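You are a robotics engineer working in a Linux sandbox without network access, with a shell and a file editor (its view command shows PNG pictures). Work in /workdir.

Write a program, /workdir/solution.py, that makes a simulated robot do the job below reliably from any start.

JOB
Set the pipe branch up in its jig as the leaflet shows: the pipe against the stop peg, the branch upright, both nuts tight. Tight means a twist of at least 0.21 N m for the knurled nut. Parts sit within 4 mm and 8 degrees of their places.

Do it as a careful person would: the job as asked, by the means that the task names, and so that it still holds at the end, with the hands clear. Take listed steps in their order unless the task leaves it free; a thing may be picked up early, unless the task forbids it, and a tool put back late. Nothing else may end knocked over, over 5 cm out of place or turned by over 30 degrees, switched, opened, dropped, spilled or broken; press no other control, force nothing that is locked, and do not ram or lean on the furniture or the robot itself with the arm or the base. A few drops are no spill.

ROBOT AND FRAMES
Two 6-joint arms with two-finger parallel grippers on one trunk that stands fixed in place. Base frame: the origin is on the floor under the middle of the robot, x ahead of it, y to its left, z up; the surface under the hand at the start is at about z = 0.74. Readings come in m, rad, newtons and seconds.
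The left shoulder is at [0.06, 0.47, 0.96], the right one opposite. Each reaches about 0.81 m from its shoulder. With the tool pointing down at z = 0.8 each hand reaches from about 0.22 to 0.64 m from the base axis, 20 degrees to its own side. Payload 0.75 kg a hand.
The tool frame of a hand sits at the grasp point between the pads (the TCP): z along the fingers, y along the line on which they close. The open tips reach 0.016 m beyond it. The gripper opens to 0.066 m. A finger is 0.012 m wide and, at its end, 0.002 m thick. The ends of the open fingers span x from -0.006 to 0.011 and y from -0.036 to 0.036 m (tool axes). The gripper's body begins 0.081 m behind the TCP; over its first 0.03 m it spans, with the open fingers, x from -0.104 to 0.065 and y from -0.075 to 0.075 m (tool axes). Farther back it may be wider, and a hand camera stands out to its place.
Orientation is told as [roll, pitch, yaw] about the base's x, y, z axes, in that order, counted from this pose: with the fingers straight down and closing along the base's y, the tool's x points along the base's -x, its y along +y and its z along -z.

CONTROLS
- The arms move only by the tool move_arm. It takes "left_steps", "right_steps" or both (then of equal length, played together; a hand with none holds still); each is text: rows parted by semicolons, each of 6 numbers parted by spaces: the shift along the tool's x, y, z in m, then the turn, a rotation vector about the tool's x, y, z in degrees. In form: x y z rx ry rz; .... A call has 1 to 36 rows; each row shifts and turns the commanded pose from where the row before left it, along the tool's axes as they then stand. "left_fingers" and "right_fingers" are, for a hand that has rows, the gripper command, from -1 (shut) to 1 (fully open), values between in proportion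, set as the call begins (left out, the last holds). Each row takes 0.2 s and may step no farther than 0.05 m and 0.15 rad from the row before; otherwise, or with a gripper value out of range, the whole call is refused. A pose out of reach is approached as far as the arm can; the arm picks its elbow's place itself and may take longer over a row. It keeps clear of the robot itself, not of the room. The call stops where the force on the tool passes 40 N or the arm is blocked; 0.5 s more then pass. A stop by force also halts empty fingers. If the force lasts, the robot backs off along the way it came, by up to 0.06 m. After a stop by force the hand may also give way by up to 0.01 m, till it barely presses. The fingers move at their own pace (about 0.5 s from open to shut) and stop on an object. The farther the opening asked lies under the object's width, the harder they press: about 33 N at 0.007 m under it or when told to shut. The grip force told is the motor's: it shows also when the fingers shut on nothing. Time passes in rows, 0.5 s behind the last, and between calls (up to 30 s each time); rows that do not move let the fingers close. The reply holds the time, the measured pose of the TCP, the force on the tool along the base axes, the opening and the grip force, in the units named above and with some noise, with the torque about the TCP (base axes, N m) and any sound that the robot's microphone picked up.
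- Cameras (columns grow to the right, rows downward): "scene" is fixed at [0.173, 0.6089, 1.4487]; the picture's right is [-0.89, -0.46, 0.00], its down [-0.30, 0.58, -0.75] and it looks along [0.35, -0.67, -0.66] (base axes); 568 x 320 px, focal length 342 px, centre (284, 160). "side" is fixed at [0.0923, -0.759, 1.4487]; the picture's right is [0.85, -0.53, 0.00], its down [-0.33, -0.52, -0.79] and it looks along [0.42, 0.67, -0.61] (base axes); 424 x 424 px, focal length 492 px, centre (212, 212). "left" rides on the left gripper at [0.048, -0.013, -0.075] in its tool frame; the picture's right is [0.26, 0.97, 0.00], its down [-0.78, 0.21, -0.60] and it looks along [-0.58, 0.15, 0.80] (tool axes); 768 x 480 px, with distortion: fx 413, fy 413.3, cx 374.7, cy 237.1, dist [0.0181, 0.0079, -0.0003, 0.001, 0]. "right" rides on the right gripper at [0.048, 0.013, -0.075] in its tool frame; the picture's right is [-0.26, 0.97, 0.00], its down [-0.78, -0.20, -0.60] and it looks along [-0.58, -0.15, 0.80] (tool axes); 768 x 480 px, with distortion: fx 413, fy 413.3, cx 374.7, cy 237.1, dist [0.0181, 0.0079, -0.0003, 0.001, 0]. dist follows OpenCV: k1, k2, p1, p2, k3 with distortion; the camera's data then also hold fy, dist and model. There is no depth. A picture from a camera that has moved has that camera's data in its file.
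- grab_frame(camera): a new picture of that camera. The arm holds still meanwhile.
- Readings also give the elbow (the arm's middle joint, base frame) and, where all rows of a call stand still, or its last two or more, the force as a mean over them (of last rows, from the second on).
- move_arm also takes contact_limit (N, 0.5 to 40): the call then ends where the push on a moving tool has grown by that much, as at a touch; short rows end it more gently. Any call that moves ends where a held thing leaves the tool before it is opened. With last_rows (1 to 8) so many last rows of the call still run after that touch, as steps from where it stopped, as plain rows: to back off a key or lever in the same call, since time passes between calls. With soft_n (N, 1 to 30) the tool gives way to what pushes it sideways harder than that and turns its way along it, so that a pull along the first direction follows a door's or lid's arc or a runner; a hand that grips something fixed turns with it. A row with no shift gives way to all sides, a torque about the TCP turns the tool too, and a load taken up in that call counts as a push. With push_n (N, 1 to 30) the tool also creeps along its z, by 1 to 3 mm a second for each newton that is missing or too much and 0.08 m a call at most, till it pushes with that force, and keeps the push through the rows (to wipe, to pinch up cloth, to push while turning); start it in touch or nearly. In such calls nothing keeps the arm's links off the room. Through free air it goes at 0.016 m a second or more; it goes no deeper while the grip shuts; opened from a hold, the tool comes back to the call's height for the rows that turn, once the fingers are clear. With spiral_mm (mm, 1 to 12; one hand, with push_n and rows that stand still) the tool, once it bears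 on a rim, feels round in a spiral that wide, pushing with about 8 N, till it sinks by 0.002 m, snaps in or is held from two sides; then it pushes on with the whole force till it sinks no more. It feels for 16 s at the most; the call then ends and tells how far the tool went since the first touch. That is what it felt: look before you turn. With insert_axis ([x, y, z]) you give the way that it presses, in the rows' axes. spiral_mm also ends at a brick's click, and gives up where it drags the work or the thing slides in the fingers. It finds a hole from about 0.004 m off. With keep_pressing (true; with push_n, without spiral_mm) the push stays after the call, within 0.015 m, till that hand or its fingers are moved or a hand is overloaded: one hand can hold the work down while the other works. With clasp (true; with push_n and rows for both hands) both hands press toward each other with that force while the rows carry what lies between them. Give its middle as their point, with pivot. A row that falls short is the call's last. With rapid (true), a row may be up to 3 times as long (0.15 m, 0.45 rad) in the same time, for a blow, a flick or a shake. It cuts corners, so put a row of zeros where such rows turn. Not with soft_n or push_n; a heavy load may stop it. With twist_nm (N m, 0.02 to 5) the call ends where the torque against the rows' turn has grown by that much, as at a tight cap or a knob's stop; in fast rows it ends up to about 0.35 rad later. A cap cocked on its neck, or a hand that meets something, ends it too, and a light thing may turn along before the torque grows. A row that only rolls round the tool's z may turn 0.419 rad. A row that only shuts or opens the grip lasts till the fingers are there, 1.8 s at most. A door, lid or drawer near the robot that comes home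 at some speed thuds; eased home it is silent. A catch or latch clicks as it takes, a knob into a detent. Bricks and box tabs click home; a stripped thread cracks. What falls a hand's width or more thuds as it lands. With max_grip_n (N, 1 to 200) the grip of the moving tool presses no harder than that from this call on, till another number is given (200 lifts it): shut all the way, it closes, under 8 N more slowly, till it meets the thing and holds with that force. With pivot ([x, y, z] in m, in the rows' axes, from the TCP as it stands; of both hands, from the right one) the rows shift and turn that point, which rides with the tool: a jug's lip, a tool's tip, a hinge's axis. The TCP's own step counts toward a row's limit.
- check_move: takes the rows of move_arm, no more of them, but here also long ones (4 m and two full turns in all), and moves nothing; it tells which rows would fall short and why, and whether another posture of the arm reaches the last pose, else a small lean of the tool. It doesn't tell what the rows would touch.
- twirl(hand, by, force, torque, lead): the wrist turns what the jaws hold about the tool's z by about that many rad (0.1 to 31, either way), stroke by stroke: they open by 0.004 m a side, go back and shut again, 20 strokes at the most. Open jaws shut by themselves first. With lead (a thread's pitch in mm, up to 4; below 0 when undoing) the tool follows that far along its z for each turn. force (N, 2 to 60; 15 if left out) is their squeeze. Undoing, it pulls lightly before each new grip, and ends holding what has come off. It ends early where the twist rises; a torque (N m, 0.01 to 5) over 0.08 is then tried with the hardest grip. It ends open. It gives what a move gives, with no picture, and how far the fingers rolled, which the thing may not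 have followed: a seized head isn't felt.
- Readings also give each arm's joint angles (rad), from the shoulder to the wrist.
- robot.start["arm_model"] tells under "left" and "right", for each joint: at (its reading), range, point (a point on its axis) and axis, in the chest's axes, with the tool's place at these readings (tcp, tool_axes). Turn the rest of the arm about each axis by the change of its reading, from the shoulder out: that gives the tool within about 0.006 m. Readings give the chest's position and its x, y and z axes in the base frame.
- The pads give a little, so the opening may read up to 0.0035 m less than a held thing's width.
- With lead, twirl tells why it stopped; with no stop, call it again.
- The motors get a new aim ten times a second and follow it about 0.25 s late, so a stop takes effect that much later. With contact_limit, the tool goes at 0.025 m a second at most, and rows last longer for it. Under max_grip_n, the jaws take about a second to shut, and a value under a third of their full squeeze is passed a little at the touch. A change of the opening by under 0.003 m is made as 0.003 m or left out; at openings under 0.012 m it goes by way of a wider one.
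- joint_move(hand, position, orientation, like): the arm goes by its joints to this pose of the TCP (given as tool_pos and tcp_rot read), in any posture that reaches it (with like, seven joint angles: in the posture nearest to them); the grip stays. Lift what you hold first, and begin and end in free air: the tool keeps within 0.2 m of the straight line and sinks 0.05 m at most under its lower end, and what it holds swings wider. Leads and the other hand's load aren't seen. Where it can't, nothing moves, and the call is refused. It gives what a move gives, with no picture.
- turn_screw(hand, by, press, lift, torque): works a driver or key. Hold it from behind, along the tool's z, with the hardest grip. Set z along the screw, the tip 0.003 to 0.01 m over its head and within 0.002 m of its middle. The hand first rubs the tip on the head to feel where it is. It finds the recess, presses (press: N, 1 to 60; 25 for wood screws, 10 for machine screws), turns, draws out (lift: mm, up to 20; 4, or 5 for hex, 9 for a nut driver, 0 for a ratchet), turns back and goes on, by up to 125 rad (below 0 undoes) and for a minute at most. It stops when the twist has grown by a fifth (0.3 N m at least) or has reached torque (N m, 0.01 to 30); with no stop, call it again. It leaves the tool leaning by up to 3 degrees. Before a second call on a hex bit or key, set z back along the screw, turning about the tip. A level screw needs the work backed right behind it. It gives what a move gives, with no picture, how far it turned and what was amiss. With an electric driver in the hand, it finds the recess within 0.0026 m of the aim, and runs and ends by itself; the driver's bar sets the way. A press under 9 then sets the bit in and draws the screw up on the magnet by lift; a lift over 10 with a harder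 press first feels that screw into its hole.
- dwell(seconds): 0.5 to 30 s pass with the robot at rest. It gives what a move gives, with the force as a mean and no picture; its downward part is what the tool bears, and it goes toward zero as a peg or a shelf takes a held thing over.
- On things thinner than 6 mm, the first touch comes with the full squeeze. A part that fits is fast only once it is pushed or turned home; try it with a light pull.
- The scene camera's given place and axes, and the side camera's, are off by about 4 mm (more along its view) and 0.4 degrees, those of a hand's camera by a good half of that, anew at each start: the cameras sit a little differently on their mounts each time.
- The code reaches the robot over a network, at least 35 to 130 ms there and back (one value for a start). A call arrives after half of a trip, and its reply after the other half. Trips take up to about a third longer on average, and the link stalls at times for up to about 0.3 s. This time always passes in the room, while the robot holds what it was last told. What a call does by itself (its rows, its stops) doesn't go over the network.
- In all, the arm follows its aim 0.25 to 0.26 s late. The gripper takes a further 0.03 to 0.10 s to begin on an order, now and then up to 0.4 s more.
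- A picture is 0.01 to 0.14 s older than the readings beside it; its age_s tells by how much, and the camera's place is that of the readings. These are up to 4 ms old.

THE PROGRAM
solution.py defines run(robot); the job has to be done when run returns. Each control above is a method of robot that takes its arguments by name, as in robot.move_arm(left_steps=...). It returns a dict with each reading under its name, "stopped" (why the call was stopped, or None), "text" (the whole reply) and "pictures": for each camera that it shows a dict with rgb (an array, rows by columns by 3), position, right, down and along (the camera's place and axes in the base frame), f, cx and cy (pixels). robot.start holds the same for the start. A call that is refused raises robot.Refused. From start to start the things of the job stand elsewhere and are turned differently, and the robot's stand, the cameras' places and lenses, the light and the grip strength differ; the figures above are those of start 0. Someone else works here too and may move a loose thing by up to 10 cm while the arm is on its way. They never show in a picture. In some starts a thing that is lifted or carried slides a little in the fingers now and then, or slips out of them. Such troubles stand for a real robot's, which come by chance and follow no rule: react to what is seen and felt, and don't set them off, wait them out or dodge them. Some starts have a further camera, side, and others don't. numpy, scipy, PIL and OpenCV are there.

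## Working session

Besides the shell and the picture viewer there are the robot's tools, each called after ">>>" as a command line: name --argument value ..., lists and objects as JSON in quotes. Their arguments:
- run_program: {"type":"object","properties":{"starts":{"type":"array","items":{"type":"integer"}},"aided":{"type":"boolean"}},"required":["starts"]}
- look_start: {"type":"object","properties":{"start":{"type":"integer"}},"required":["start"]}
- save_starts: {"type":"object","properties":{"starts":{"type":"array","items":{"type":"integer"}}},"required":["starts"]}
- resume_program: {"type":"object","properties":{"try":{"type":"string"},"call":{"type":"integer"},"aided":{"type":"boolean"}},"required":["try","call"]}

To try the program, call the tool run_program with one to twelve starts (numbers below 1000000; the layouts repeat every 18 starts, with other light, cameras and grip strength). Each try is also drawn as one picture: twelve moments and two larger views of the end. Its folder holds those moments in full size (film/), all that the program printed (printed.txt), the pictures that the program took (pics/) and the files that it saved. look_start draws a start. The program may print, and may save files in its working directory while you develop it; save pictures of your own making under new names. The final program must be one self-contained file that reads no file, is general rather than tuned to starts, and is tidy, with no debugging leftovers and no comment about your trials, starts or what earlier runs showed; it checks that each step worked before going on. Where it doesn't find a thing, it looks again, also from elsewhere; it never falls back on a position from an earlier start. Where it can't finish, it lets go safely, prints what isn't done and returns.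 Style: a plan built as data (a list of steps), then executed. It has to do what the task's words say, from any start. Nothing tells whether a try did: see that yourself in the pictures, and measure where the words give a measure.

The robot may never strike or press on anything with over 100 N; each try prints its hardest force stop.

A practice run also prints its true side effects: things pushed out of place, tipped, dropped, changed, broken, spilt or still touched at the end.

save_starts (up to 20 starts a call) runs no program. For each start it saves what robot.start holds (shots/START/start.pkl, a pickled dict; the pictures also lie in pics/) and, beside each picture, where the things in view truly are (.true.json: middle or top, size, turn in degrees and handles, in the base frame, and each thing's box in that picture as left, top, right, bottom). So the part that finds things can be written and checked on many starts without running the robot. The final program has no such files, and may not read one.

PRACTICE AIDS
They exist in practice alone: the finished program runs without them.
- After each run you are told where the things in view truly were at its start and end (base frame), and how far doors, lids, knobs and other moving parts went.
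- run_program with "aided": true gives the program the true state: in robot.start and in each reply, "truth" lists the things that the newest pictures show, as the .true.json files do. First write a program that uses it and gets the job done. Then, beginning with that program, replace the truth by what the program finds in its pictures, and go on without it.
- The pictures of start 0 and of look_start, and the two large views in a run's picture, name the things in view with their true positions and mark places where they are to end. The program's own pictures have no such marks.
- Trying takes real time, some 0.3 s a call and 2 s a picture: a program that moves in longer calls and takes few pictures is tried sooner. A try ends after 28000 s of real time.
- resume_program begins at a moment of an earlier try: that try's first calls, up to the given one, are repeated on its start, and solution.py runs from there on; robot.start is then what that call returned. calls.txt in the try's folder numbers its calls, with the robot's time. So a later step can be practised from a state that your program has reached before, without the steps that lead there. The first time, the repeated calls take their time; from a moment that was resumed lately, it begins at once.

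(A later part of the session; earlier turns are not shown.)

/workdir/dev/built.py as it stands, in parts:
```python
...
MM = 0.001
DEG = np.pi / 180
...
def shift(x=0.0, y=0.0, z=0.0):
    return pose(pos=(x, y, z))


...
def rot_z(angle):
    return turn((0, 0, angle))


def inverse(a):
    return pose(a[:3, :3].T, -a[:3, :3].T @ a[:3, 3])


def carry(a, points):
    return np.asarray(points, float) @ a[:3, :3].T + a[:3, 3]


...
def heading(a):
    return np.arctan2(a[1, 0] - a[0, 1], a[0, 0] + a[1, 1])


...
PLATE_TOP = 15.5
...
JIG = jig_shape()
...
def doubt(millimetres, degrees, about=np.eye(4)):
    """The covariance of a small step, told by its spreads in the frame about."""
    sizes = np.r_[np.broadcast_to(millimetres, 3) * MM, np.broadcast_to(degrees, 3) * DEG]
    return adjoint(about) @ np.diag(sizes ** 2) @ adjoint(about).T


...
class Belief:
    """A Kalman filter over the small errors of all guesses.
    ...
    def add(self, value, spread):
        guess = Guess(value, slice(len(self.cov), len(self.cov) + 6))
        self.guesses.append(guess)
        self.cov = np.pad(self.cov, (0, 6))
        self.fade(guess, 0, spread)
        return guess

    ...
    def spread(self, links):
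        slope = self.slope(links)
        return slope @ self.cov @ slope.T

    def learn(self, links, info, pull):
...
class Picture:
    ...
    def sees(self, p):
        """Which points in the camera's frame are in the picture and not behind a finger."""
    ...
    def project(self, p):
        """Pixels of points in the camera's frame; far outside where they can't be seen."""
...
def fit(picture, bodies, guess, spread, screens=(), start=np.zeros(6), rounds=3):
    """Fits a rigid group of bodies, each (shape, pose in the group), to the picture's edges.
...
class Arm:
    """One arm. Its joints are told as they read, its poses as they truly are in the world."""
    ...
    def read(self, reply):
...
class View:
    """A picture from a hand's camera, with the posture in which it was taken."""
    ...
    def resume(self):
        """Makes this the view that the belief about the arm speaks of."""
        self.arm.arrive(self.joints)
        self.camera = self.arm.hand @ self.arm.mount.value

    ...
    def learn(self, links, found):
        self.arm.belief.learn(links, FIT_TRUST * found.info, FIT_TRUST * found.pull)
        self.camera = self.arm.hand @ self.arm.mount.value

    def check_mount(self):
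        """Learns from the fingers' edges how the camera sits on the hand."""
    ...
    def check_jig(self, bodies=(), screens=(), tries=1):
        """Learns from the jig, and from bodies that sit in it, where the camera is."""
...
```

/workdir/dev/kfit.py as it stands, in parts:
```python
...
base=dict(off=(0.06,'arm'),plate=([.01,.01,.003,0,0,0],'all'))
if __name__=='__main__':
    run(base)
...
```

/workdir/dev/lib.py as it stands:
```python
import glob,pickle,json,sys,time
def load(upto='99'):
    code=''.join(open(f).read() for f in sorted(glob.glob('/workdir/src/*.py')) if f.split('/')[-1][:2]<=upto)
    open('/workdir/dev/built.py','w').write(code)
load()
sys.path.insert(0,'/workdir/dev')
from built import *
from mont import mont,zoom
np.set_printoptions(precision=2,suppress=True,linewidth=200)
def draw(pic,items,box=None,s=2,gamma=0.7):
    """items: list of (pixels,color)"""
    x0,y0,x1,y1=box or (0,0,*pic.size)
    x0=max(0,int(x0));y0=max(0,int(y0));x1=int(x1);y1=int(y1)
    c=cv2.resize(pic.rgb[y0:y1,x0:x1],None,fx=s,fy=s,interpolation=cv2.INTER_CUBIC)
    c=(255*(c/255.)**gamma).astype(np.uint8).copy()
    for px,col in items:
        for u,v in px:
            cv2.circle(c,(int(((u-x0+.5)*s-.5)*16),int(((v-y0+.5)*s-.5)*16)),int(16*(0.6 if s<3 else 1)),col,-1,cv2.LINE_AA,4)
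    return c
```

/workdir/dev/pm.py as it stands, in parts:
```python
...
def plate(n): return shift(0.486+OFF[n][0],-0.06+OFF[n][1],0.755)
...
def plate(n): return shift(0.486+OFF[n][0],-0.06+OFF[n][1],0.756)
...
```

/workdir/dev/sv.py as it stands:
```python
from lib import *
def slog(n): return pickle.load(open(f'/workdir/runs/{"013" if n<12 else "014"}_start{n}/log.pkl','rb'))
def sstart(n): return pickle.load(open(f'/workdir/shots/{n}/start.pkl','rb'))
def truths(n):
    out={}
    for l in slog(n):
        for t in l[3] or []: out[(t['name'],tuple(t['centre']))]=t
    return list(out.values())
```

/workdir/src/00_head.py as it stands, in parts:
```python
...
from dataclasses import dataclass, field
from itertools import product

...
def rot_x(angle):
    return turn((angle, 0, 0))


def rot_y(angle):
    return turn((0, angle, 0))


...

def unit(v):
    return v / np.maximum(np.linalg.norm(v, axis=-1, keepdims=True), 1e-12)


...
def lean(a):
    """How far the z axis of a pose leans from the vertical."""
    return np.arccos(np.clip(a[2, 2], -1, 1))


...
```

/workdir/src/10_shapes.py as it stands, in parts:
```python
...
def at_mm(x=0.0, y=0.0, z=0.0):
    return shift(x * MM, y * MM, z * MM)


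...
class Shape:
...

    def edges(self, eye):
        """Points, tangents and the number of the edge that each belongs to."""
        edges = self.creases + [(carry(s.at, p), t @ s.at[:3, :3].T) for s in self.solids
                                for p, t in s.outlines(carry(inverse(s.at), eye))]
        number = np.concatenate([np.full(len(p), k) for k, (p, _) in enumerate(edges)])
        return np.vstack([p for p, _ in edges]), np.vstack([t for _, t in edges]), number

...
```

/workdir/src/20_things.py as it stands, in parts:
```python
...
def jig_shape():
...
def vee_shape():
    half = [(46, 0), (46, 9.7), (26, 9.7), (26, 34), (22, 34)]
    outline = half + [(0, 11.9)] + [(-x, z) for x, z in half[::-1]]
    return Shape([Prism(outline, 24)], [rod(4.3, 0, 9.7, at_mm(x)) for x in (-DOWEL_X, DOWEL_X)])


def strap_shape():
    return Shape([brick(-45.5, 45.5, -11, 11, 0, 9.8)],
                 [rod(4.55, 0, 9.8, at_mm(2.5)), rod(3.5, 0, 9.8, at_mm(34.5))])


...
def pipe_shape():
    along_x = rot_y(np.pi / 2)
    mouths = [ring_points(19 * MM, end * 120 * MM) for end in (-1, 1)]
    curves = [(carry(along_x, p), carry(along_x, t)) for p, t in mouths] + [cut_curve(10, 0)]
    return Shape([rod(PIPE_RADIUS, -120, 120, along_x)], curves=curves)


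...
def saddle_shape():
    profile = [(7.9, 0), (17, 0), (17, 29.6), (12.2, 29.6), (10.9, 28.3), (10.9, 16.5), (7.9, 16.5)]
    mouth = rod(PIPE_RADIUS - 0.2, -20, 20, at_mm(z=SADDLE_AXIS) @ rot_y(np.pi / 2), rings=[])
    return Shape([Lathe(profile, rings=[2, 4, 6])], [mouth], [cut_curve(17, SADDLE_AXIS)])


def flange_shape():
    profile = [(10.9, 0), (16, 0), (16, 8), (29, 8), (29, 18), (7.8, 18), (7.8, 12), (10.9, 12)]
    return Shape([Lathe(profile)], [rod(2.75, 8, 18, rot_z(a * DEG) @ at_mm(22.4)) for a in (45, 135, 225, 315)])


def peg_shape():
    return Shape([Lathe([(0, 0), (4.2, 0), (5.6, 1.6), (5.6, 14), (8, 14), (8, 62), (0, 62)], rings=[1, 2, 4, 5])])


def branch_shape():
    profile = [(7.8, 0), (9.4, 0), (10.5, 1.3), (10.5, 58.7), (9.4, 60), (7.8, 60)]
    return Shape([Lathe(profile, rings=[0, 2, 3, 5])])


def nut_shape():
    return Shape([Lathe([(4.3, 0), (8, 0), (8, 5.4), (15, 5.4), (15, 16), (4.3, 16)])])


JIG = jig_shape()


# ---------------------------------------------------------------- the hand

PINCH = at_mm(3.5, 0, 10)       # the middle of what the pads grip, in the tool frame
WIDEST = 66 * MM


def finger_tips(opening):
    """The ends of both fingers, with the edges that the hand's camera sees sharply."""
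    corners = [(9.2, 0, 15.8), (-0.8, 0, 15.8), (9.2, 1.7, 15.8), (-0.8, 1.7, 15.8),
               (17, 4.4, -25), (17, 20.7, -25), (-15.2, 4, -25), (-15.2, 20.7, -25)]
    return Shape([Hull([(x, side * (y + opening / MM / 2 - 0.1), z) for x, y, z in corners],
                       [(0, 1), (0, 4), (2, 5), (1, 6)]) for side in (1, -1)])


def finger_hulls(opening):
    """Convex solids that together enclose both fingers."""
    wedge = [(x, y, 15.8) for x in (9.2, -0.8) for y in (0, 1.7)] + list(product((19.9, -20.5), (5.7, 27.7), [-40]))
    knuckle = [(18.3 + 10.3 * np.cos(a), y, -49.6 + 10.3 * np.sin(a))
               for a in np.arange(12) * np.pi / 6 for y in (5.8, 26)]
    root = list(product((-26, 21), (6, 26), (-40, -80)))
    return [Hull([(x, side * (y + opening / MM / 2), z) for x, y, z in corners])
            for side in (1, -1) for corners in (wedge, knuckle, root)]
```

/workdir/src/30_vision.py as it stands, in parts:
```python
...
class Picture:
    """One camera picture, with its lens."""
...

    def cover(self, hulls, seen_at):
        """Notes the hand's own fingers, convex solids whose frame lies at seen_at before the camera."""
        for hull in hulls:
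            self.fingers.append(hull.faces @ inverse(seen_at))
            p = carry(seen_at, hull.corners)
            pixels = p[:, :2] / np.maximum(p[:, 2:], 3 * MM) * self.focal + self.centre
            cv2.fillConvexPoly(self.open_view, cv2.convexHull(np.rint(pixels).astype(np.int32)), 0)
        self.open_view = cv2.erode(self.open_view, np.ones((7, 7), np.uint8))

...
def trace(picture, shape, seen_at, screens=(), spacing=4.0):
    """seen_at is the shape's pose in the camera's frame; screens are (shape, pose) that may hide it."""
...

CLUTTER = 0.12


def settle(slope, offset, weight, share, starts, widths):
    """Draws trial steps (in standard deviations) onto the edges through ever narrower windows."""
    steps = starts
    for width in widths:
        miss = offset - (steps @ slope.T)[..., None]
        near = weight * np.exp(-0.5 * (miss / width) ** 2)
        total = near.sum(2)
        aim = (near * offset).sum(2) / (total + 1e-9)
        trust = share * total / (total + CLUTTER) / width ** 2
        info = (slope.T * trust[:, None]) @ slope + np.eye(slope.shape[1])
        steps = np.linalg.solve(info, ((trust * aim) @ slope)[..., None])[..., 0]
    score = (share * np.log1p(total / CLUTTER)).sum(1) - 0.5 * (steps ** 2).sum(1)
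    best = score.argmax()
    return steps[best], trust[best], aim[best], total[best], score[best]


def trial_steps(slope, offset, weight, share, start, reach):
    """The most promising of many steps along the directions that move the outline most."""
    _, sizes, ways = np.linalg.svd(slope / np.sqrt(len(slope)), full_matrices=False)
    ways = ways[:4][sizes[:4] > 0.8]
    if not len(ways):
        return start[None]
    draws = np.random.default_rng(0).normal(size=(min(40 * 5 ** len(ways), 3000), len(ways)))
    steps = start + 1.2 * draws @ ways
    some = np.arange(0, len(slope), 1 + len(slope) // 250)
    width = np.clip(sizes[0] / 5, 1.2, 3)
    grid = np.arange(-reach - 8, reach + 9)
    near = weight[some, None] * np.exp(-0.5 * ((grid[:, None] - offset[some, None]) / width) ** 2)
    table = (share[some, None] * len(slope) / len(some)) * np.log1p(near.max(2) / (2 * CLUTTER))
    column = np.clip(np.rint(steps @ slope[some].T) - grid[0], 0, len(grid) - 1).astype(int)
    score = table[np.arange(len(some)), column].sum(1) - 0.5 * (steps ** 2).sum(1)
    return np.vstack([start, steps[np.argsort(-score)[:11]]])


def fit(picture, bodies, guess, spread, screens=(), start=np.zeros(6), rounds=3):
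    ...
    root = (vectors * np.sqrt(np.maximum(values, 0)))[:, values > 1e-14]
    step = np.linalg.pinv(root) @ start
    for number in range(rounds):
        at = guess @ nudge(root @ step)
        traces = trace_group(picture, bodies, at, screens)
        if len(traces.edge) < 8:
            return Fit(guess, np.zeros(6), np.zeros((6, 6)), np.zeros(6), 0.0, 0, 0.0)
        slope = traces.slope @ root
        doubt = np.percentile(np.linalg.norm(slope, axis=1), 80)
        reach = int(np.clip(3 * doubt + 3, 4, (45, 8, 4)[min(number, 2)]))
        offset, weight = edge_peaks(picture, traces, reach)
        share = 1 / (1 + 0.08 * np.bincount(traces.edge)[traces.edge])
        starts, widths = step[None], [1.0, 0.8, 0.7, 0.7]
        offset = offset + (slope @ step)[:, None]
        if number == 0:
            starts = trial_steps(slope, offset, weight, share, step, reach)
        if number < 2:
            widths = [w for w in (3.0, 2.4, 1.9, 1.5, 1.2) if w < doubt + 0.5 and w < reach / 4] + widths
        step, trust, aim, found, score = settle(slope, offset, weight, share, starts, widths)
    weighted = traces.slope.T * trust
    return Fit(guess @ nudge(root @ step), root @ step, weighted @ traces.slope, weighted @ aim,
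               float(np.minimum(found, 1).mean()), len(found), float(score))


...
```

View /workdir/v/a.png

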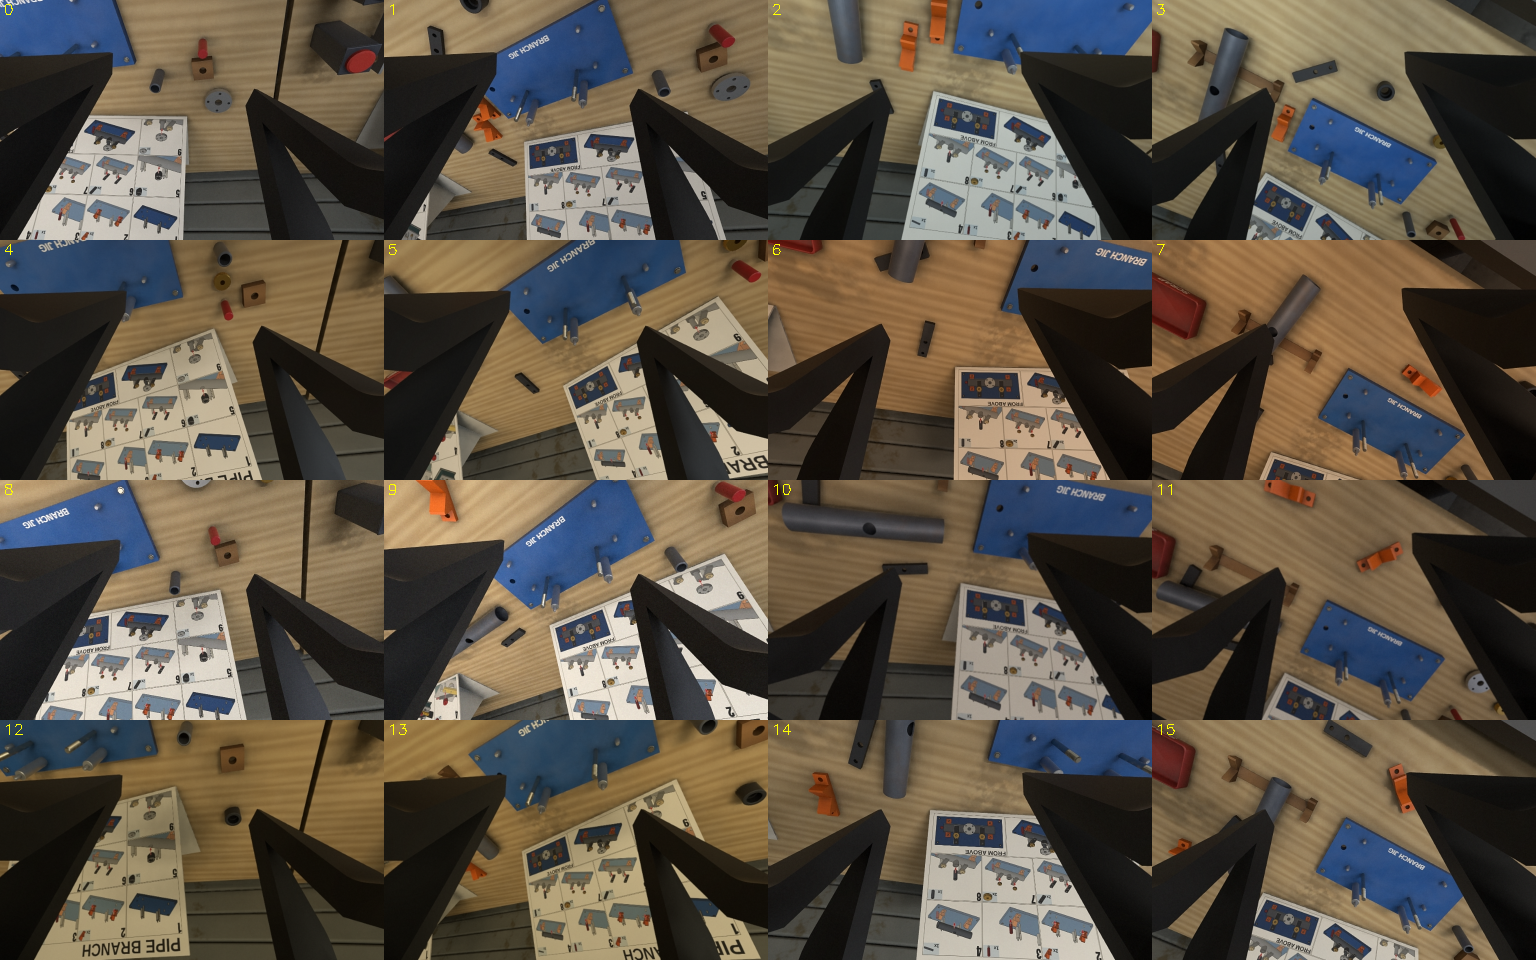

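```bash
cd /workdir && cat > dev/t1.py <<'E'
from sv import *
def rays(pic,px):
    n=cv2.undistortPoints(np.asarray(px,np.float64).reshape(-1,1,2),np.array([[pic.focal[0],0,pic.centre[0]],[0,pic.focal[1],pic.centre[1]],[0,0,1]]),pic.dist).reshape(-1,2)
    return np.c_[n,np.ones(len(n))]
def onplane(v,px,z):
    r=rays(v.picture,px)@v.camera[:3,:3].T;o=v.camera[:3,3]
    return o+r*((z-o[2])/np.minimum(r[:,2],-1e-3))[:,None]
def evidence(views,masks,P):
    s=np.zeros(P.shape[:-1]);n=s+0.3
    for v,m in zip(views,masks):
        px=v.picture.project(carry(inverse(v.camera),P)).astype(np.float32)
        s+=cv2.remap(m*v.picture.open_view,px,None,cv2.INTER_NEAREST);n+=cv2.remap(v.picture.open_view,px,None,cv2.INTER_NEAREST)
    return s/n,n
def planar(h,pts):
    c,s=np.cos(h[:,2:]),np.sin(h[:,2:])
    return np.stack([h[:,:1]+c*pts[:,0]-s*pts[:,1],h[:,1:2]+s*pts[:,0]+c*pts[:,1],0*c+pts[:,2]],-1)
def locate(v):
    rgb=v.picture.rgb.astype(np.float32)+4
    blue=(rgb[...,2]>1.6*rgb[...,0]).astype(np.float32)
    pts=np.array([(x,y,PLATE_TOP) for x in np.linspace(-52,80,10) for y in np.linspace(-149,149,20)])*MM
    rng=np.random.default_rng(0)
    def score(h):
        e,n=evidence([v],[blue],planar(h,pts));return (2*e*n-(n-0.3)).mean(1)
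    h=rng.uniform(-1,1,(3000,3))*[.13,.16,.2]
    for w in (1,.5,.3,.15,.08):
        best=h[np.argsort(-score(h))[:10]]
        h=np.vstack([best,np.repeat(best,30,0)+w*rng.normal(size=(300,3))*[.015,.015,.08]])
    return best[0],score(best[:1])[0]
def calib(n,verbose=False):
    class R: start=sstart(n)
    b=Belief();base=b.add(shift(-0.49, 0.03, -0.74), doubt([50,60,3],[.3,.3,2]))
    arms={h:Arm(R,h,b,base) for h in('left','right')}
    views=[View(arms[l[0]],l[2]) for l in slog(n)]
    out=[]
    for v in views: v.resume();v.check_mount()
    for k in (9,3):
        v=views[k];v.resume()
        h,s=locate(v)
        links=v.links(np.eye(4));back=inverse(v.camera)
        f=fit(v.picture,[(JIG,np.eye(4))],back,b.spread(links),start=np.r_[h[:2],0,0,0,h[2]])
        out.append('%d:%.2f/%.2f'%(k,s,f.support))
        if f.support>0.4: v.learn(links,f)
    for k in (11,5,10,4,8,2,7,1,6,0):
        v=views[k];v.resume();f=v.check_jig(tries=3);out.append('%.2f(%d)'%(f.support,f.count))
    for v in views:
        v.resume();f=v.check_jig() 
    print(n,' '.join(out),(inverse(base.value)[:3,3]*1000).round(0),round(heading(base.value)/DEG,1),[(a.offsets.value/DEG).round(1) for a in arms.values()] if verbose else '')
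    return b,base,arms,views
if __name__=='__main__':
    t=time.time()
    for n in range(18):
        b,base,arms,views=calib(n)
        pickle.dump((base.value,[v.camera for v in views]),open(f'/tmp/cal{n}.pkl','wb'))
    print(time.time()-t)
E
export OMP_NUM_THREADS=1; cd dev; python t1.py
```

```text
0 9:0.94/0.52 3:0.77/0.60 0.50(469) 0.53(397) 0.53(570) 0.61(499) 0.53(262) 0.67(182) 0.64(144) 0.00(0) 0.63(55) 0.00(0) [466. -58. 738.] -0.3 
1 9:1.00/0.66 3:0.94/0.66 0.64(522) 0.62(540) 0.67(496) 0.67(387) 0.65(297) 0.72(141) 0.71(177) 0.79(66) 0.77(52) 0.00(0) [524. -60. 740.] -0.2 
2 9:0.98/0.54 3:0.96/0.55 0.54(523) 0.58(493) 0.59(450) 0.60(424) 0.61(278) 0.56(145) 0.65(150) 0.48(59) 0.74(41) 0.00(0) [519. -11. 741.] 0.2 
3 9:0.93/0.65 3:0.96/0.56 0.67(521) 0.55(495) 0.69(423) 0.58(447) 0.74(210) 0.63(197) 0.84(81) 0.69(66) 0.00(0) 0.71(33) [517. -14. 738.] 0.5 
4 9:0.93/0.54 3:0.96/0.68 0.55(482) 0.65(505) 0.56(422) 0.69(447) 0.65(143) 0.60(254) 0.81(45) 0.70(97) 0.00(0) 0.62(56) [515.  43. 739.] -0.4 
5 9:0.91/0.66 3:0.93/0.66 0.65(542) 0.62(510) 0.66(397) 0.63(490) 0.76(191) 0.52(259) 0.69(75) 0.66(99) 0.00(0) 0.60(53) [519.  37. 738.] 0.5 
6 9:0.97/0.57 3:0.91/0.56 0.56(514) 0.59(465) 0.62(435) 0.63(413) 0.69(166) 0.54(131) 0.77(96) 0.71(81) 0.00(0) 0.00(0) [520.  -6. 741.] -0.3 
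7 9:0.95/0.63 3:0.75/0.49 0.57(466) 0.52(444) 0.65(541) 0.58(520) 0.61(419) 0.58(202) 0.77(97) 0.00(0) 0.00(0) 0.00(0) [471. -63. 736.] 0.5 
8 9:0.98/0.59 3:0.94/0.59 0.59(523) 0.62(476) 0.63(454) 0.63(417) 0.60(332) 0.62(164) 0.70(128) 0.78(78) 0.68(60) 0.00(0) [524.  -9. 742.] -0.0 
9 9:0.95/0.61 3:0.90/0.57 0.59(516) 0.57(464) 0.62(433) 0.62(419) 0.67(227) 0.67(129) 0.69(157) 0.79(50) 0.36(13) 0.00(0) [521.  -8. 738.] -0.1 
10 9:0.97/0.57 3:0.97/0.60 0.58(532) 0.60(534) 0.59(422) 0.65(421) 0.70(297) 0.67(305) 0.66(148) 0.82(71) 0.75(47) 0.67(59) [513.  -8. 742.] 0.0 
11 9:0.95/0.63 3:0.96/0.65 0.63(482) 0.68(502) 0.65(445) 0.71(392) 0.71(190) 0.75(177) 0.82(88) 0.62(60) 0.00(0) 0.00(0) [517.  -9. 738.] -0.4 
12 9:0.96/0.63 3:0.77/0.57 0.56(480) 0.52(470) 0.67(479) 0.65(464) 0.67(269) 0.59(378) 0.79(74) 0.74(60) 0.00(0) 0.00(0) [471. -16. 742.] 0.6 
13 9:0.90/0.60 3:0.81/0.52 0.53(441) 0.50(417) 0.62(506) 0.59(500) 0.58(404) 0.59(152) 0.70(127) 0.00(0) 0.78(52) 0.00(0) [475. -51. 740.] -0.9 
14 9:0.89/0.54 3:0.81/0.48 0.48(431) 0.39(469) 0.55(550) 0.57(416) 0.54(373) 0.48(172) 0.74(85) 0.59(65) 0.39(8) 0.00(0) [472. -64. 741.] 0.3 
15 9:0.95/0.63 3:0.71/0.57 0.59(374) 0.51(426) 0.65(481) 0.57(504) 0.59(380) 0.64(208) 0.68(184) 0.00(0) 0.84(85) 0.00(0) [ 475. -107.  743.] -0.6 
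16 9:0.96/0.60 3:0.82/0.50 0.53(476) 0.46(483) 0.60(562) 0.56(491) 0.54(373) 0.51(168) 0.69(150) 0.65(37) 0.81(64) 0.00(0) [469. -58. 745.] -0.2 
17 9:0.85/0.53 3:0.93/0.56 0.49(485) 0.54(484) 0.62(437) 0.57(563) 0.65(207) 0.50(360) 0.75(62) 0.67(92) 0.00(0) 0.41(33) [475.  36. 742.] 0.6 
35.911351919174194
```

```bash
cd /workdir && cat >> dev/sv.py <<'E'
OX={0:(0,0),1:(5,0),2:(5,5),3:(5,5),4:(5,10),5:(5,10),6:(5,5),7:(0,0),8:(5,5),9:(5,5),10:(5,5),11:(5,5),12:(0,5),13:(0,0),14:(0,0),15:(0,-5),16:(0,0),17:(0,10)}
def b2w(n): return shift(-0.4685-OX[n%18][0]/100,0.06-OX[n%18][1]/100,-0.74)
NAMES={'vee block':'vee','clamp strap':'strap','drilled pipe':'pipe','stop peg':'peg','branch saddle':'saddle','short branch pipe':'branch','pipe flange':'flange','knurled nut':'nut'}
def tpose(t,n):
    k=NAMES[t['name']];c=np.array(t['centre'])
    if k!='pipe': c[2]=t['foot_top_z'][0]
    return k,b2w(n)@shift(*c)@rot_z((t['yaw']+(90 if k in('vee','strap') else 0))*DEG)
def tparts(n):
    o=[]
    for t in truths(n):
        if t['name'] in NAMES:
            k,p=tpose(t,n)
            if not any(k==k2 and np.linalg.norm(p[:3,3]-p2[:3,3])<.01 for k2,p2 in o): o.append((k,p))
    return o
E
cat > dev/t2.py <<'E'
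from t1 import *
import built
SH={k:getattr(built,k+'_shape')() for k in NAMES.values()}
def cached(n):
    class R: start=sstart(n)
    b=Belief();base=b.add(np.eye(4),doubt(1,1))
    arms={h:Arm(R,h,b,base) for h in('left','right')}
    views=[View(arms[l[0]],l[2]) for l in slog(n)]
    for v,c in zip(views,pickle.load(open(f'/tmp/cal{n}.pkl','rb'))[1]): v.camera=c
    return views
def feats(v):
    lg=np.log(cv2.GaussianBlur(v.picture.rgb.astype(np.float32),(0,0),1.0)+8)
    f=np.dstack([lg[...,0]-lg[...,1],lg[...,2]-lg[...,1],lg.mean(2)])
    s=f[::4,::4][v.picture.open_view[::4,::4]>0]
    w=s[(s[:,0]-s[:,1]>0.3)&(s[:,2]>3.6)]
    wood=np.median(w,0)
    return f-wood,wood
if __name__=='__main__':
    D={k:[] for k in list(SH)+['plate','rest','block','all']}
    for n in range(18):
        views=cached(n);parts=tparts(n);W=[]
        for v in views:
            f,wood=feats(v);W.append(wood)
            items=[(k,carry(p,[(x,y,SH[k].box[1,2]*0.85) for x,y in {'vee':[(.01,0),(-.01,0),(.02,0),(-.02,0)],'strap':[(-.01,0),(-.03,0),(.018,0)],'pipe':[(x,y) for x in(-.09,-.05,.05,.09) for y in(-.01,0,.01)],'peg':[(0,0)],'branch':[(0,0),(.006,0),(-.006,0)],'saddle':[(0,0),(.012,0),(0,.012),(-.012,0)],'flange':[(.017,0),(0,.017),(-.017,0)],'nut':[(.009,0),(0,.009),(-.009,0)]}[k]])) for k,p in parts]
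            items.append(('plate',np.array([(0,y,.0155) for y in(-.07,0,.07)])))
            items.append(('rest',np.array([(-.032,y,.004) for y in(-.35,-.315,-.28)])))
            items.append(('all',np.c_[np.random.uniform([-.2,-.4],[.18,.35],(30,2)),np.zeros(30)]))
            for k,P in items:
                pc=carry(inverse(v.camera),P);ok=v.picture.sees(pc);px=np.rint(v.picture.project(pc)[ok]).astype(int)
                D[k]+=list(f[px[:,1],px[:,0]])
        W=np.array(W)
        if n<6: print(n,W[:6].mean(0),W[:6].std(0),W[6:].mean(0),W[6:].std(0))
    for k,d in D.items():
        if d: print(k.ljust(7),len(d),*[np.percentile(np.array(d)[:,j],[5,25,50,75,95]) for j in range(3)])
    pickle.dump(D,open('/tmp/col.pkl','wb'))
E
export OMP_NUM_THREADS=1; cd dev; python t2.py
```

```text
0 [ 0.22 -0.36  4.49] [0.   0.01 0.1 ] [ 0.23 -0.36  4.6 ] [0.01 0.01 0.06]
1 [ 0.15 -0.28  4.74] [0.   0.01 0.05] [ 0.09 -0.27  4.74] [0.01 0.01 0.09]
2 [ 0.11 -0.28  4.68] [0.   0.01 0.09] [ 0.17 -0.29  4.67] [0.01 0.01 0.1 ]
3 [ 0.18 -0.3   4.64] [0.01 0.01 0.07] [ 0.19 -0.3   4.54] [0.01 0.01 0.05]
4 [ 0.19 -0.3   4.6 ] [0.01 0.01 0.04] [ 0.23 -0.34  4.66] [0.   0.01 0.06]
5 [ 0.2  -0.39  4.72] [0.   0.01 0.06] [ 0.29 -0.42  4.7 ] [0.   0.   0.04]
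vee     664 [0.24 0.54 0.58 0.62 0.67] [-0.91 -0.73 -0.59 -0.41 -0.11] [-0.71 -0.53 -0.38 -0.25 -0.08]
strap   436 [-0.18 -0.16 -0.15 -0.14 -0.12] [0.27 0.29 0.3  0.31 0.34] [-1.   -0.89 -0.81 -0.71 -0.38]
pipe    748 [-0.2  -0.18 -0.16 -0.13 -0.05] [0.15 0.31 0.34 0.36 0.38] [-0.64 -0.47 -0.33 -0.21 -0.02]
peg     114 [0.82 0.88 0.93 1.   1.07] [0.14 0.25 0.3  0.32 0.35] [-1.01 -0.83 -0.65 -0.59 -0.41]
saddle  324 [-0.17 -0.16 -0.14 -0.12 -0.03] [0.1  0.26 0.29 0.31 0.34] [-2.   -1.64 -1.06 -0.89 -0.71]
branch  293 [-0.22 -0.19 -0.18 -0.16 -0.11] [0.27 0.34 0.36 0.38 0.41] [-1.77 -1.46 -1.04 -0.62 -0.3 ]
flange  206 [-0.18 -0.17 -0.16 -0.15 -0.13] [0.26 0.28 0.29 0.3  0.34] [-0.28 -0.11  0.01  0.27  0.52]
nut     370 [-0.03  0.05  0.07  0.08  0.1 ] [-0.49 -0.46 -0.44 -0.38 -0.26] [-0.83 -0.64 -0.47 -0.18  0.4 ]
plate   367 [-0.69 -0.65 -0.62 -0.54 -0.51] [0.7  0.73 0.76 0.77 0.78] [-0.47 -0.41 -0.36 -0.29 -0.21]
rest    181 [-0.2  -0.14  0.11  0.13  0.15] [-0.12 -0.08 -0.04  0.32  0.37] [-0.94 -0.48 -0.32 -0.26 -0.15]
all     2621 [-0.65 -0.16 -0.01  0.01  0.05] [-0.05 -0.01  0.01  0.34  0.76] [-0.66 -0.34 -0.05  0.05  0.15]
```

```bash
cd /workdir
python - <<'E'
import re
p='/workdir/src/20_things.py';s=open(p).read()
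a=s.index('JIG = jig_shape()')
b=s.index('# ---------------------------------------------------------------- the hand')
new='''JIG = jig_shape()
PINCH = at_mm(3.0, 0, 9.5)      # the middle of what the pads grip, in the tool frame


def turns(count):
    return np.array([rot_z(2 * np.pi * k / count) for k in range(count)])


class Kind:
    """A kind of part.

    twins: the turns that leave it as it was; lookalikes: those that change only its details.
    rests: the ways in which it can lie, the usual one first.
    pinches: (frame whose y is the closing line, width in mm, cost), one for each set of twins.
    """

    def __init__(self, name, shape, tint, twins, rests, pinches, lookalikes=turns(1)):
        self.name, self.shape, self.tint = name, shape, tint
        self.twins, self.lookalikes, self.round = twins, lookalikes, len(twins) > 12
        self.rests = [shift(z=-carry(r, shape.skin)[:, 2].min()) @ r for r in rests]
        ways = [rot_y(angle) @ inverse(PINCH) for angle in np.arange(0, 360, 7.5) * DEG]
        self.grips = np.array([frame @ way for frame, _, _ in pinches for way in ways])
        self.widths = np.repeat([width * MM for _, width, _ in pinches], len(ways))
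        self.costs = np.repeat([cost for _, _, cost in pinches], len(ways))

    def misfit(self, a, b):
        """The distance and the angle between two poses, twins counting as the same."""
        distance = np.linalg.norm(carry(a, self.shape.middle) - carry(b, self.shape.middle))
        between = inverse(a) @ b @ self.twins
        cosine = between[:, 2, 2] if self.round else (np.trace(between, axis1=1, axis2=2) - 2) / 2
        return distance, np.arccos(np.clip(cosine.max(), -1, 1))


def across(places, width, headings=(0,), about=rot_z):
    """Pinches at these places, each (x, z, cost), closing at these headings in degrees."""
    return [(at_mm(x, 0, z) @ about(angle * DEG), width, cost) for x, z, cost in places for angle in headings]


UPRIGHT, ON_SIDE, ON_HEAD = np.eye(4), rot_x(np.pi / 2), rot_x(np.pi)
ROLLS = np.array([rot_x(angle * DEG) for angle in range(0, 360, 20)])

VEE = Kind("vee block", vee_shape(), "orange", turns(2), [UPRIGHT, ON_SIDE, ON_HEAD],
           across([(0, 24, 0)], 52, [90]) + across([(17, 15, 0.3), (-17, 15, 0.3), (0, 10, 0.6)], 24))
PEG = Kind("stop peg", peg_shape(), "red", turns(24), [UPRIGHT, ON_SIDE, ON_HEAD],
           across([(0, 42, 0), (0, 53, 0.3)], 16))
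PIPE = Kind("pipe", pipe_shape(), "grey", turns(2), [UPRIGHT],
            across([(0, 0, 0), (12, 0, 1), (-12, 0, 1)], 42, range(0, 180, 10), rot_x), ROLLS)
SADDLE = Kind("saddle", saddle_shape(), "dark", turns(2), [UPRIGHT, ON_SIDE, ON_HEAD],
              across([(0, 19, 0), (0, 23, 0.5)], 34, range(0, 180, 15)), turns(18)[:9])
STRAP = Kind("strap", strap_shape(), "dark", turns(1), [UPRIGHT, ON_SIDE],
             across([(x, z, abs(x) / 60 + (z - 8) / 3) for x in (-22, -8, 8) for z in (8, 9.5, 11)], 22, (0, 180)),
             turns(2))
NUT = Kind("nut", nut_shape(), "brass", turns(24), [UPRIGHT, ON_HEAD, ON_SIDE],
           across([(0, 11, 0), (0, 13, 0.4)], 30))
BRANCH = Kind("branch pipe", branch_shape(), "dark", turns(24), [UPRIGHT, ON_SIDE],
              across([(0, 40, 0), (0, 51, 0.3)], 21))
FLANGE = Kind("flange", flange_shape(), "light", turns(4), [UPRIGHT, ON_HEAD],
              across([(0, 13, 0), (0, 15, 0.4)], 58, range(0, 90, 15)), turns(24)[:6])


'''
s=s[:a]+new+s[b:]
s=s.replace('PINCH = at_mm(3.5, 0, 10)       # the middle of what the pads grip, in the tool frame\n','')
open(p,'w').write(s)

p='/workdir/src/10_shapes.py';s=open(p).read()
s=s.replace('''    def edges(self, eye):''','''    def lattice(self, step, margin=0.0):
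        """Points on a grid through the shape's box, and their distances from the shape."""
        low, high = self.box[0] - margin, self.box[1] + margin
        axes = [np.linspace(a, b, int((b - a) / step) + 2) for a, b in zip(low, high)]
        points = np.stack(np.meshgrid(*axes), -1).reshape(-1, 3)
        return points, self.distance(points)

    @cached_property
    def skin(self):
        points, distance = self.lattice(2 * MM)
        return points[(distance < 0.3 * MM) & (distance > -2 * MM)]

    @cached_property
    def halo(self):
        points, distance = self.lattice(4 * MM, 12 * MM)
        return points[(distance > 7 * MM) & (distance < 12 * MM)]

    def edges(self, eye):''')
open(p,'w').write(s)
p='/workdir/src/00_head.py';s=open(p).read()
s=s.replace('from itertools import product','from functools import cached_property\nfrom itertools import product')
s=s.replace('''def unit(v):''','''def some(points, count):
    """At most so many of the points, always the same ones."""
    return np.random.default_rng(0).permutation(points)[:count]


def unit(v):''')
open(p,'w').write(s)

p='/workdir/src/30_vision.py';s=open(p).read()
s=s.replace('''    def cover(self, hulls, seen_at):''','''    @cached_property
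    def colours(self):
        """Log red and log blue against green, and log brightness."""
        log = np.log(cv2.GaussianBlur(self.rgb.astype(np.float32), (0, 0), 1.0) + 8)
        return np.dstack([log[..., 0] - log[..., 1], log[..., 2] - log[..., 1], log.mean(2)])

    def cover(self, hulls, seen_at):''')
s=s.replace('''    score = (share * np.log1p(total / CLUTTER)).sum(1) - 0.5''','''    score = (share * (np.log1p(total / CLUTTER) - PAR)).sum(1) - 0.5''')
s=s.replace('CLUTTER = 0.12\n','CLUTTER = 0.12      # the weight of the edges that chance puts near a point\nPAR = 0.8           # what a point has to score to speak for a fit\n')
s=s.replace('def settle(slope','def converge(slope').replace('= settle(slope','= converge(slope')
s=s.replace('''        doubt = np.percentile''','''        blur = np.percentile''').replace('3 * doubt + 3','3 * blur + 3').replace('w < doubt + 0.5','w < blur + 0.5')
s=s.replace('''    some = np.arange(0, len(slope), 1 + len(slope) // 250)''','''    few = np.arange(0, len(slope), 1 + len(slope) // 250)''').replace('[some','[few').replace('len(some)','len(few)')
open(p,'w').write(s)
E
cat > src/50_search.py <<'E'


# ---------------------------------------------------------------- finding things by their colour

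# Colours are told against the table's wood, as Picture.colours gives them.
HUES = {"wood": (0, 0), "orange": (0.56, -0.55), "red": (0.9, 0.28), "grey": (-0.16, 0.3), "brass": (0.07, -0.42),
        "blue": (-0.6, 0.74)}
TINTS = {"orange": ("orange", -3, 3), "red": ("red", -3, 3), "brass": ("brass", -3, 3), "blue": ("blue", -3, 3),
         "grey": ("grey", -3, 0.25), "dark": ("grey", -3, -0.2), "light": ("grey", -0.55, 3), "wood": ("wood", -3, 3)}
WORK_AREA = np.array([[-0.27, -0.54], [0.33, 0.48]])


def wood_colour(views):
    colours = np.vstack([v.picture.colours[::4, ::4][v.picture.open_view[::4, ::4] > 0] for v in views])
    return np.median(colours[(colours[:, 0] - colours[:, 1] > 0.25) & (colours[:, 2] > 3.7)], axis=0)


class Stain:
    """How much of one tint a set of views shows at points of the world."""

    def __init__(self, views, tint):
        self.views, self.masks = views, [self.mask(view, tint) for view in views]

    @staticmethod
    def mask(view, tint):
        hue, darkest, lightest = TINTS[tint]
        colours = view.picture.colours - view.arm.wood.astype(np.float32)
        near = {name: 1 / ((colours[..., 0] - a) ** 2 + (colours[..., 1] - b) ** 2 + 0.003) ** 3
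                for name, (a, b) in HUES.items()}
        shade = np.clip(np.minimum(colours[..., 2] - darkest, lightest - colours[..., 2]) / 0.3 + 0.5, 0, 1)
        seen = view.picture.open_view.astype(np.float32)
        return np.dstack([near[hue] / sum(near.values()) * shade * seen, seen])

    def counts(self, points):
        """For each point, how many views show the tint there and how many show the point at all."""
        total = 0
        for view, mask in zip(self.views, self.masks):
            pixels = view.picture.project(carry(inverse(view.camera), points)).astype(np.float32)
            total = total + cv2.remap(mask, pixels, None, cv2.INTER_NEAREST)
        return total[..., 0], total[..., 1]

    def share(self, points):
        tinted, seen = self.counts(points)
        return tinted / (seen + 0.2)


def laid(spots, points):
    """The points as they lie at each of the spots (x, y, heading)."""
    c, s = np.cos(spots[:, 2:]), np.sin(spots[:, 2:])
    x, y, z = points.T
    return np.stack([spots[:, :1] + c * x - s * y, spots[:, 1:2] + s * x + c * y, z + 0 * c], -1)


def climb(score, spots, reach, count):
    """Takes the best spots that lie apart and improves each by trial; returns them with their scores."""
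    rng = np.random.default_rng(0)
    picked = []
    for spot in spots[np.argsort(-score(spots))[:300]]:
        if len(picked) < count and all(np.hypot(*(spot - other)[:2]) > 2.5 * reach[0] for other in picked):
            picked.append(spot)
    picked = np.array(picked)
    for width in (1, 0.7, 0.5, 0.3, 0.2):
        trials = picked[:, None] + width * np.vstack([np.zeros(3), rng.normal(size=(24, 3))]) * reach
        scores = score(trials.reshape(-1, 3)).reshape(len(picked), -1)
        picked = trials[np.arange(len(picked)), scores.argmax(1)]
    return picked, scores.max(1)


def plate_step(view):
    """The step that lays the jig's plate over the blue patch in a view, and how well it then covers it."""
    stain = Stain([view], "blue")
    top = JIG.skin[np.abs(JIG.skin[:, 2] - PLATE_TOP * MM) < 1.5 * MM]
    top = some(top, 250)

    def score(spots):
        tinted, seen = stain.counts(laid(spots, top))
        return (2 * tinted - seen).mean(1)

    spots = np.random.default_rng(0).uniform(-1, 1, (3000, 3)) * [0.15, 0.2, 0.25]
    spots, scores = climb(score, spots, np.array([0.012, 0.012, 0.08]), 4)
    x, y, angle = spots[scores.argmax()]
    return np.array([x, y, 0, 0, 0, angle]), scores.max()


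def table_grid(area, step):
    return np.stack(np.meshgrid(*(np.arange(a, b, step) for a, b in area.T), indexing="ij"), -1)


def likely_poses(stain, kind, rest, area, count):
    """Poses in the area at which the tint fills the part, resting like this, and ends round it."""
    inside, halo = some(carry(rest, kind.shape.skin), 60), carry(rest, kind.shape.halo)
    halo = some(halo[halo[:, 2] > inside[:, 2].min()], 60)

    def score(spots):
        return stain.share(laid(spots, inside)).mean(1) - stain.share(laid(spots, halo)).mean(1)

    middle = carry(rest, kind.shape.middle)
    cells = table_grid(area, 6 * MM)
    cells = some(cells[stain.share(np.dstack([cells, np.full(cells.shape[:2], middle[2])])) > 0.4], 500)
    if not len(cells):
        return []
    headings = np.arange(1 if lean(rest) % np.pi < 0.1 and np.ptp(kind.shape.box[:, :2], axis=0).std() < MM else 12)
    spots = np.array([(*(cell - carry(rot_z(a), middle)[:2]), a) for cell in cells for a in headings * 30 * DEG])
    spots, scores = climb(score, spots, np.array([0.005, 0.005, 0.15 * (len(headings) > 1)]), count)
    return [(value, shift(x, y) @ rot_z(angle) @ rest) for (x, y, angle), value in zip(spots, scores)]
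E
cat > dev/t3.py <<'E'
from t2 import *
KS=dict(vee=VEE,strap=STRAP,pipe=PIPE,peg=PEG,saddle=SADDLE,branch=BRANCH,flange=FLANGE,nut=NUT)
def prep(n):
    views=cached(n)
    views[0].arm.wood=wood_colour(views[:6]);views[6].arm.wood=wood_colour(views[6:])
    return views
if __name__=='__main__':
  t=time.time()
  for n in range(18):
    views=prep(n);parts=tparts(n);S={};o=[]
    for k,K in KS.items():
        st=S.setdefault(K.tint,None) or Stain(views,K.tint);S[K.tint]=st
        c=sorted(likely_poses(st,K,K.rests[0] if k!='pipe' else shift(z=.005)@K.rests[0],WORK_AREA,10),key=lambda c:-c[0])
        good=[];bad=[]
        for kk,p in parts:
            if kk==k:
                m=[(s,np.linalg.norm((q-p)[:2,3])*1e3) for s,q in c if np.linalg.norm((q-p)[:2,3])<.015]
                good.append('%.2f/%.0f'%m[0] if m else 'MISS')
        bad=[(s,min(parts,key=lambda kp:np.linalg.norm((q-kp[1])[:2,3])),q) for s,q in c if all(np.linalg.norm((q-p)[:2,3])>(.1 if k=='pipe' else .03) for kk,p in parts if kk==k)]
        o.append(k[:3]+' '+','.join(good)+(' [%.2f %s]'%(bad[0][0],bad[0][1][0][:3] if np.linalg.norm((bad[0][2]-bad[0][1][1])[:2,3])<.1 else '-') if bad and bad[0][0]>.25 else ''))
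    print(n,' | '.join(o))
  print(time.time()-t)
E
export OMP_NUM_THREADS=1; cd dev; python t3.py
```

```text
0 vee 0.61/4,0.62/4 [0.40 vee] | str MISS,0.60/4 [0.43 -] | pip 0.55/2 | peg 0.61/1 [0.31 -] | sad 0.63/2 [0.47 -] | bra 0.62/2 [0.54 sad] | fla 0.74/1 [0.33 -] | nut 0.76/4,0.71/3
1 vee 0.58/2,0.60/3 [0.39 vee] | str 0.59/7,0.61/4 [0.42 -] | pip 0.58/3 | peg 0.60/1 [0.35 -] | sad 0.63/1 [0.54 -] | bra 0.63/2 [0.58 sad] | fla 0.63/0 [0.29 -] | nut 0.79/4,0.73/1
2 vee 0.57/3,0.61/3 | str 0.46/1,0.64/5 [0.48 pip] | pip 0.53/4 | peg 0.66/0 [0.37 -] | sad 0.66/0 [0.39 str] | bra 0.60/3 [0.55 sad] | fla 0.69/2 [0.33 -] | nut 0.75/4,0.74/4
3 vee 0.53/1,0.58/5 [0.44 vee] | str 0.60/3,0.62/5 [0.46 -] | pip 0.56/5 [0.36 str] | peg 0.67/2 [0.36 -] | sad 0.52/7 [0.42 -] | bra 0.58/1 [0.54 str] | fla 0.77/3 [0.34 -] | nut 0.71/2,0.76/4
4 vee 0.62/6,0.55/3 [0.46 vee] | str 0.63/3,0.64/3 [0.44 str] | pip 0.58/2 | peg 0.64/1 [0.36 -] | sad 0.55/1 [0.45 str] | bra 0.58/3 [0.54 sad] | fla 0.77/1 [0.33 -] | nut 0.75/3,0.65/7
5 vee 0.50/3,0.62/3 [0.31 vee] | str 0.63/5,0.37/5 [0.42 -] | pip 0.46/1 [0.28 -] | peg 0.65/2 [0.37 -] | sad 0.55/1 [0.40 -] | bra 0.60/1 [0.60 sad] | fla 0.70/1 [0.35 pip] | nut 0.68/3,0.72/3 [0.30 pip]
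6 vee 0.62/0,0.57/2 [0.35 vee] | str 0.61/5,0.61/3 [0.41 -] | pip 0.59/1 | peg 0.65/1 [0.35 -] | sad 0.52/5 [0.41 -] | bra 0.54/2 [0.46 sad] | fla 0.77/1 [0.36 -] | nut 0.75/2,0.75/3
7 vee 0.47/8,0.60/3 [0.44 vee] | str 0.61/2,0.45/3 [0.49 -] | pip 0.59/1 | peg 0.67/1 [0.31 -] | sad 0.51/2 [0.53 str] | bra 0.58/2 [0.55 -] | fla 0.64/2 [0.33 str] | nut 0.75/3,0.72/3
8 vee 0.62/4,0.54/2 [0.43 vee] | str 0.60/3,0.60/4 [0.43 -] | pip 0.61/3 [0.33 -] | peg 0.64/1 [0.35 -] | sad 0.55/2 [0.46 str] | bra 0.52/2 [0.56 str] | fla 0.70/1 [0.42 pip] | nut 0.75/2,0.74/4
9 vee 0.63/5,0.54/2 [0.43 vee] | str 0.62/3,0.60/5 [0.45 -] | pip 0.57/4 | peg 0.62/3 [0.34 -] | sad 0.57/1 [0.39 str] | bra 0.57/3 [0.44 -] | fla 0.67/2 [0.31 -] | nut 0.78/4,0.76/4
10 vee 0.51/2,0.40/5 [0.27 vee] | str 0.61/5,0.46/5 [0.41 -] | pip 0.58/1 | peg 0.62/1 [0.38 str] | sad 0.48/2 [0.41 str] | bra 0.61/3 [0.52 sad] | fla 0.74/2 [0.35 -] | nut 0.74/2,0.75/4
11 vee 0.60/3,0.69/2 | str 0.61/3,0.61/5 [0.40 -] | pip 0.58/1 | peg 0.64/0 [0.34 -] | sad MISS [0.44 str] | bra 0.63/3 [0.52 sad] | fla 0.77/2 [0.38 pip] | nut 0.48/5,0.47/6
12 vee 0.43/5,0.69/5 [0.43 vee] | str 0.61/5,0.61/3 [0.45 -] | pip 0.60/1 [0.36 -] | peg 0.57/4 [0.32 -] | sad 0.51/5 [0.52 str] | bra 0.58/2 [0.53 str] | fla 0.70/2 [0.31 -] | nut 0.76/2,0.71/3
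13 vee 0.52/2,0.62/3 [0.42 vee] | str 0.61/3,0.64/4 [0.47 -] | pip 0.59/2 [0.33 -] | peg 0.63/2 [0.38 -] | sad 0.52/1 [0.43 -] | bra 0.58/2 [0.47 sad] | fla 0.73/3 [0.35 pip] | nut 0.62/3,0.74/4
14 vee 0.67/2,0.55/5 | str MISS,0.57/6 [0.48 -] | pip 0.51/1 [0.39 -] | peg 0.66/2 [0.32 -] | sad 0.51/1 [0.37 -] | bra 0.59/2 [0.46 sad] | fla 0.74/1 [0.44 pip] | nut 0.72/5,0.77/4
15 vee 0.53/5,0.63/3 [0.35 vee] | str 0.54/9,0.64/4 [0.46 -] | pip MISS [0.31 -] | peg 0.63/1 [0.32 -] | sad 0.54/2 [0.44 str] | bra 0.60/2 [0.57 sad] | fla 0.74/1 [0.45 pip] | nut 0.76/2,0.79/4
16 vee 0.49/1,0.57/3 [0.37 vee] | str 0.56/4,0.58/3 [0.44 -] | pip 0.57/9 | peg 0.66/2 [0.31 -] | sad 0.54/1 [0.38 str] | bra 0.50/1 [0.58 str] | fla 0.74/4 [0.31 -] | nut 0.72/4,0.75/4
17 vee 0.41/4,0.64/3 [0.38 vee] | str 0.61/4,0.62/7 [0.42 -] | pip 0.52/3 [0.38 str] | peg 0.55/2 [0.34 -] | sad 0.51/2 [0.46 -] | bra 0.53/3 [0.56 str] | fla 0.70/2 [0.48 str] | nut 0.75/3,0.72/4
93.77261185646057
```

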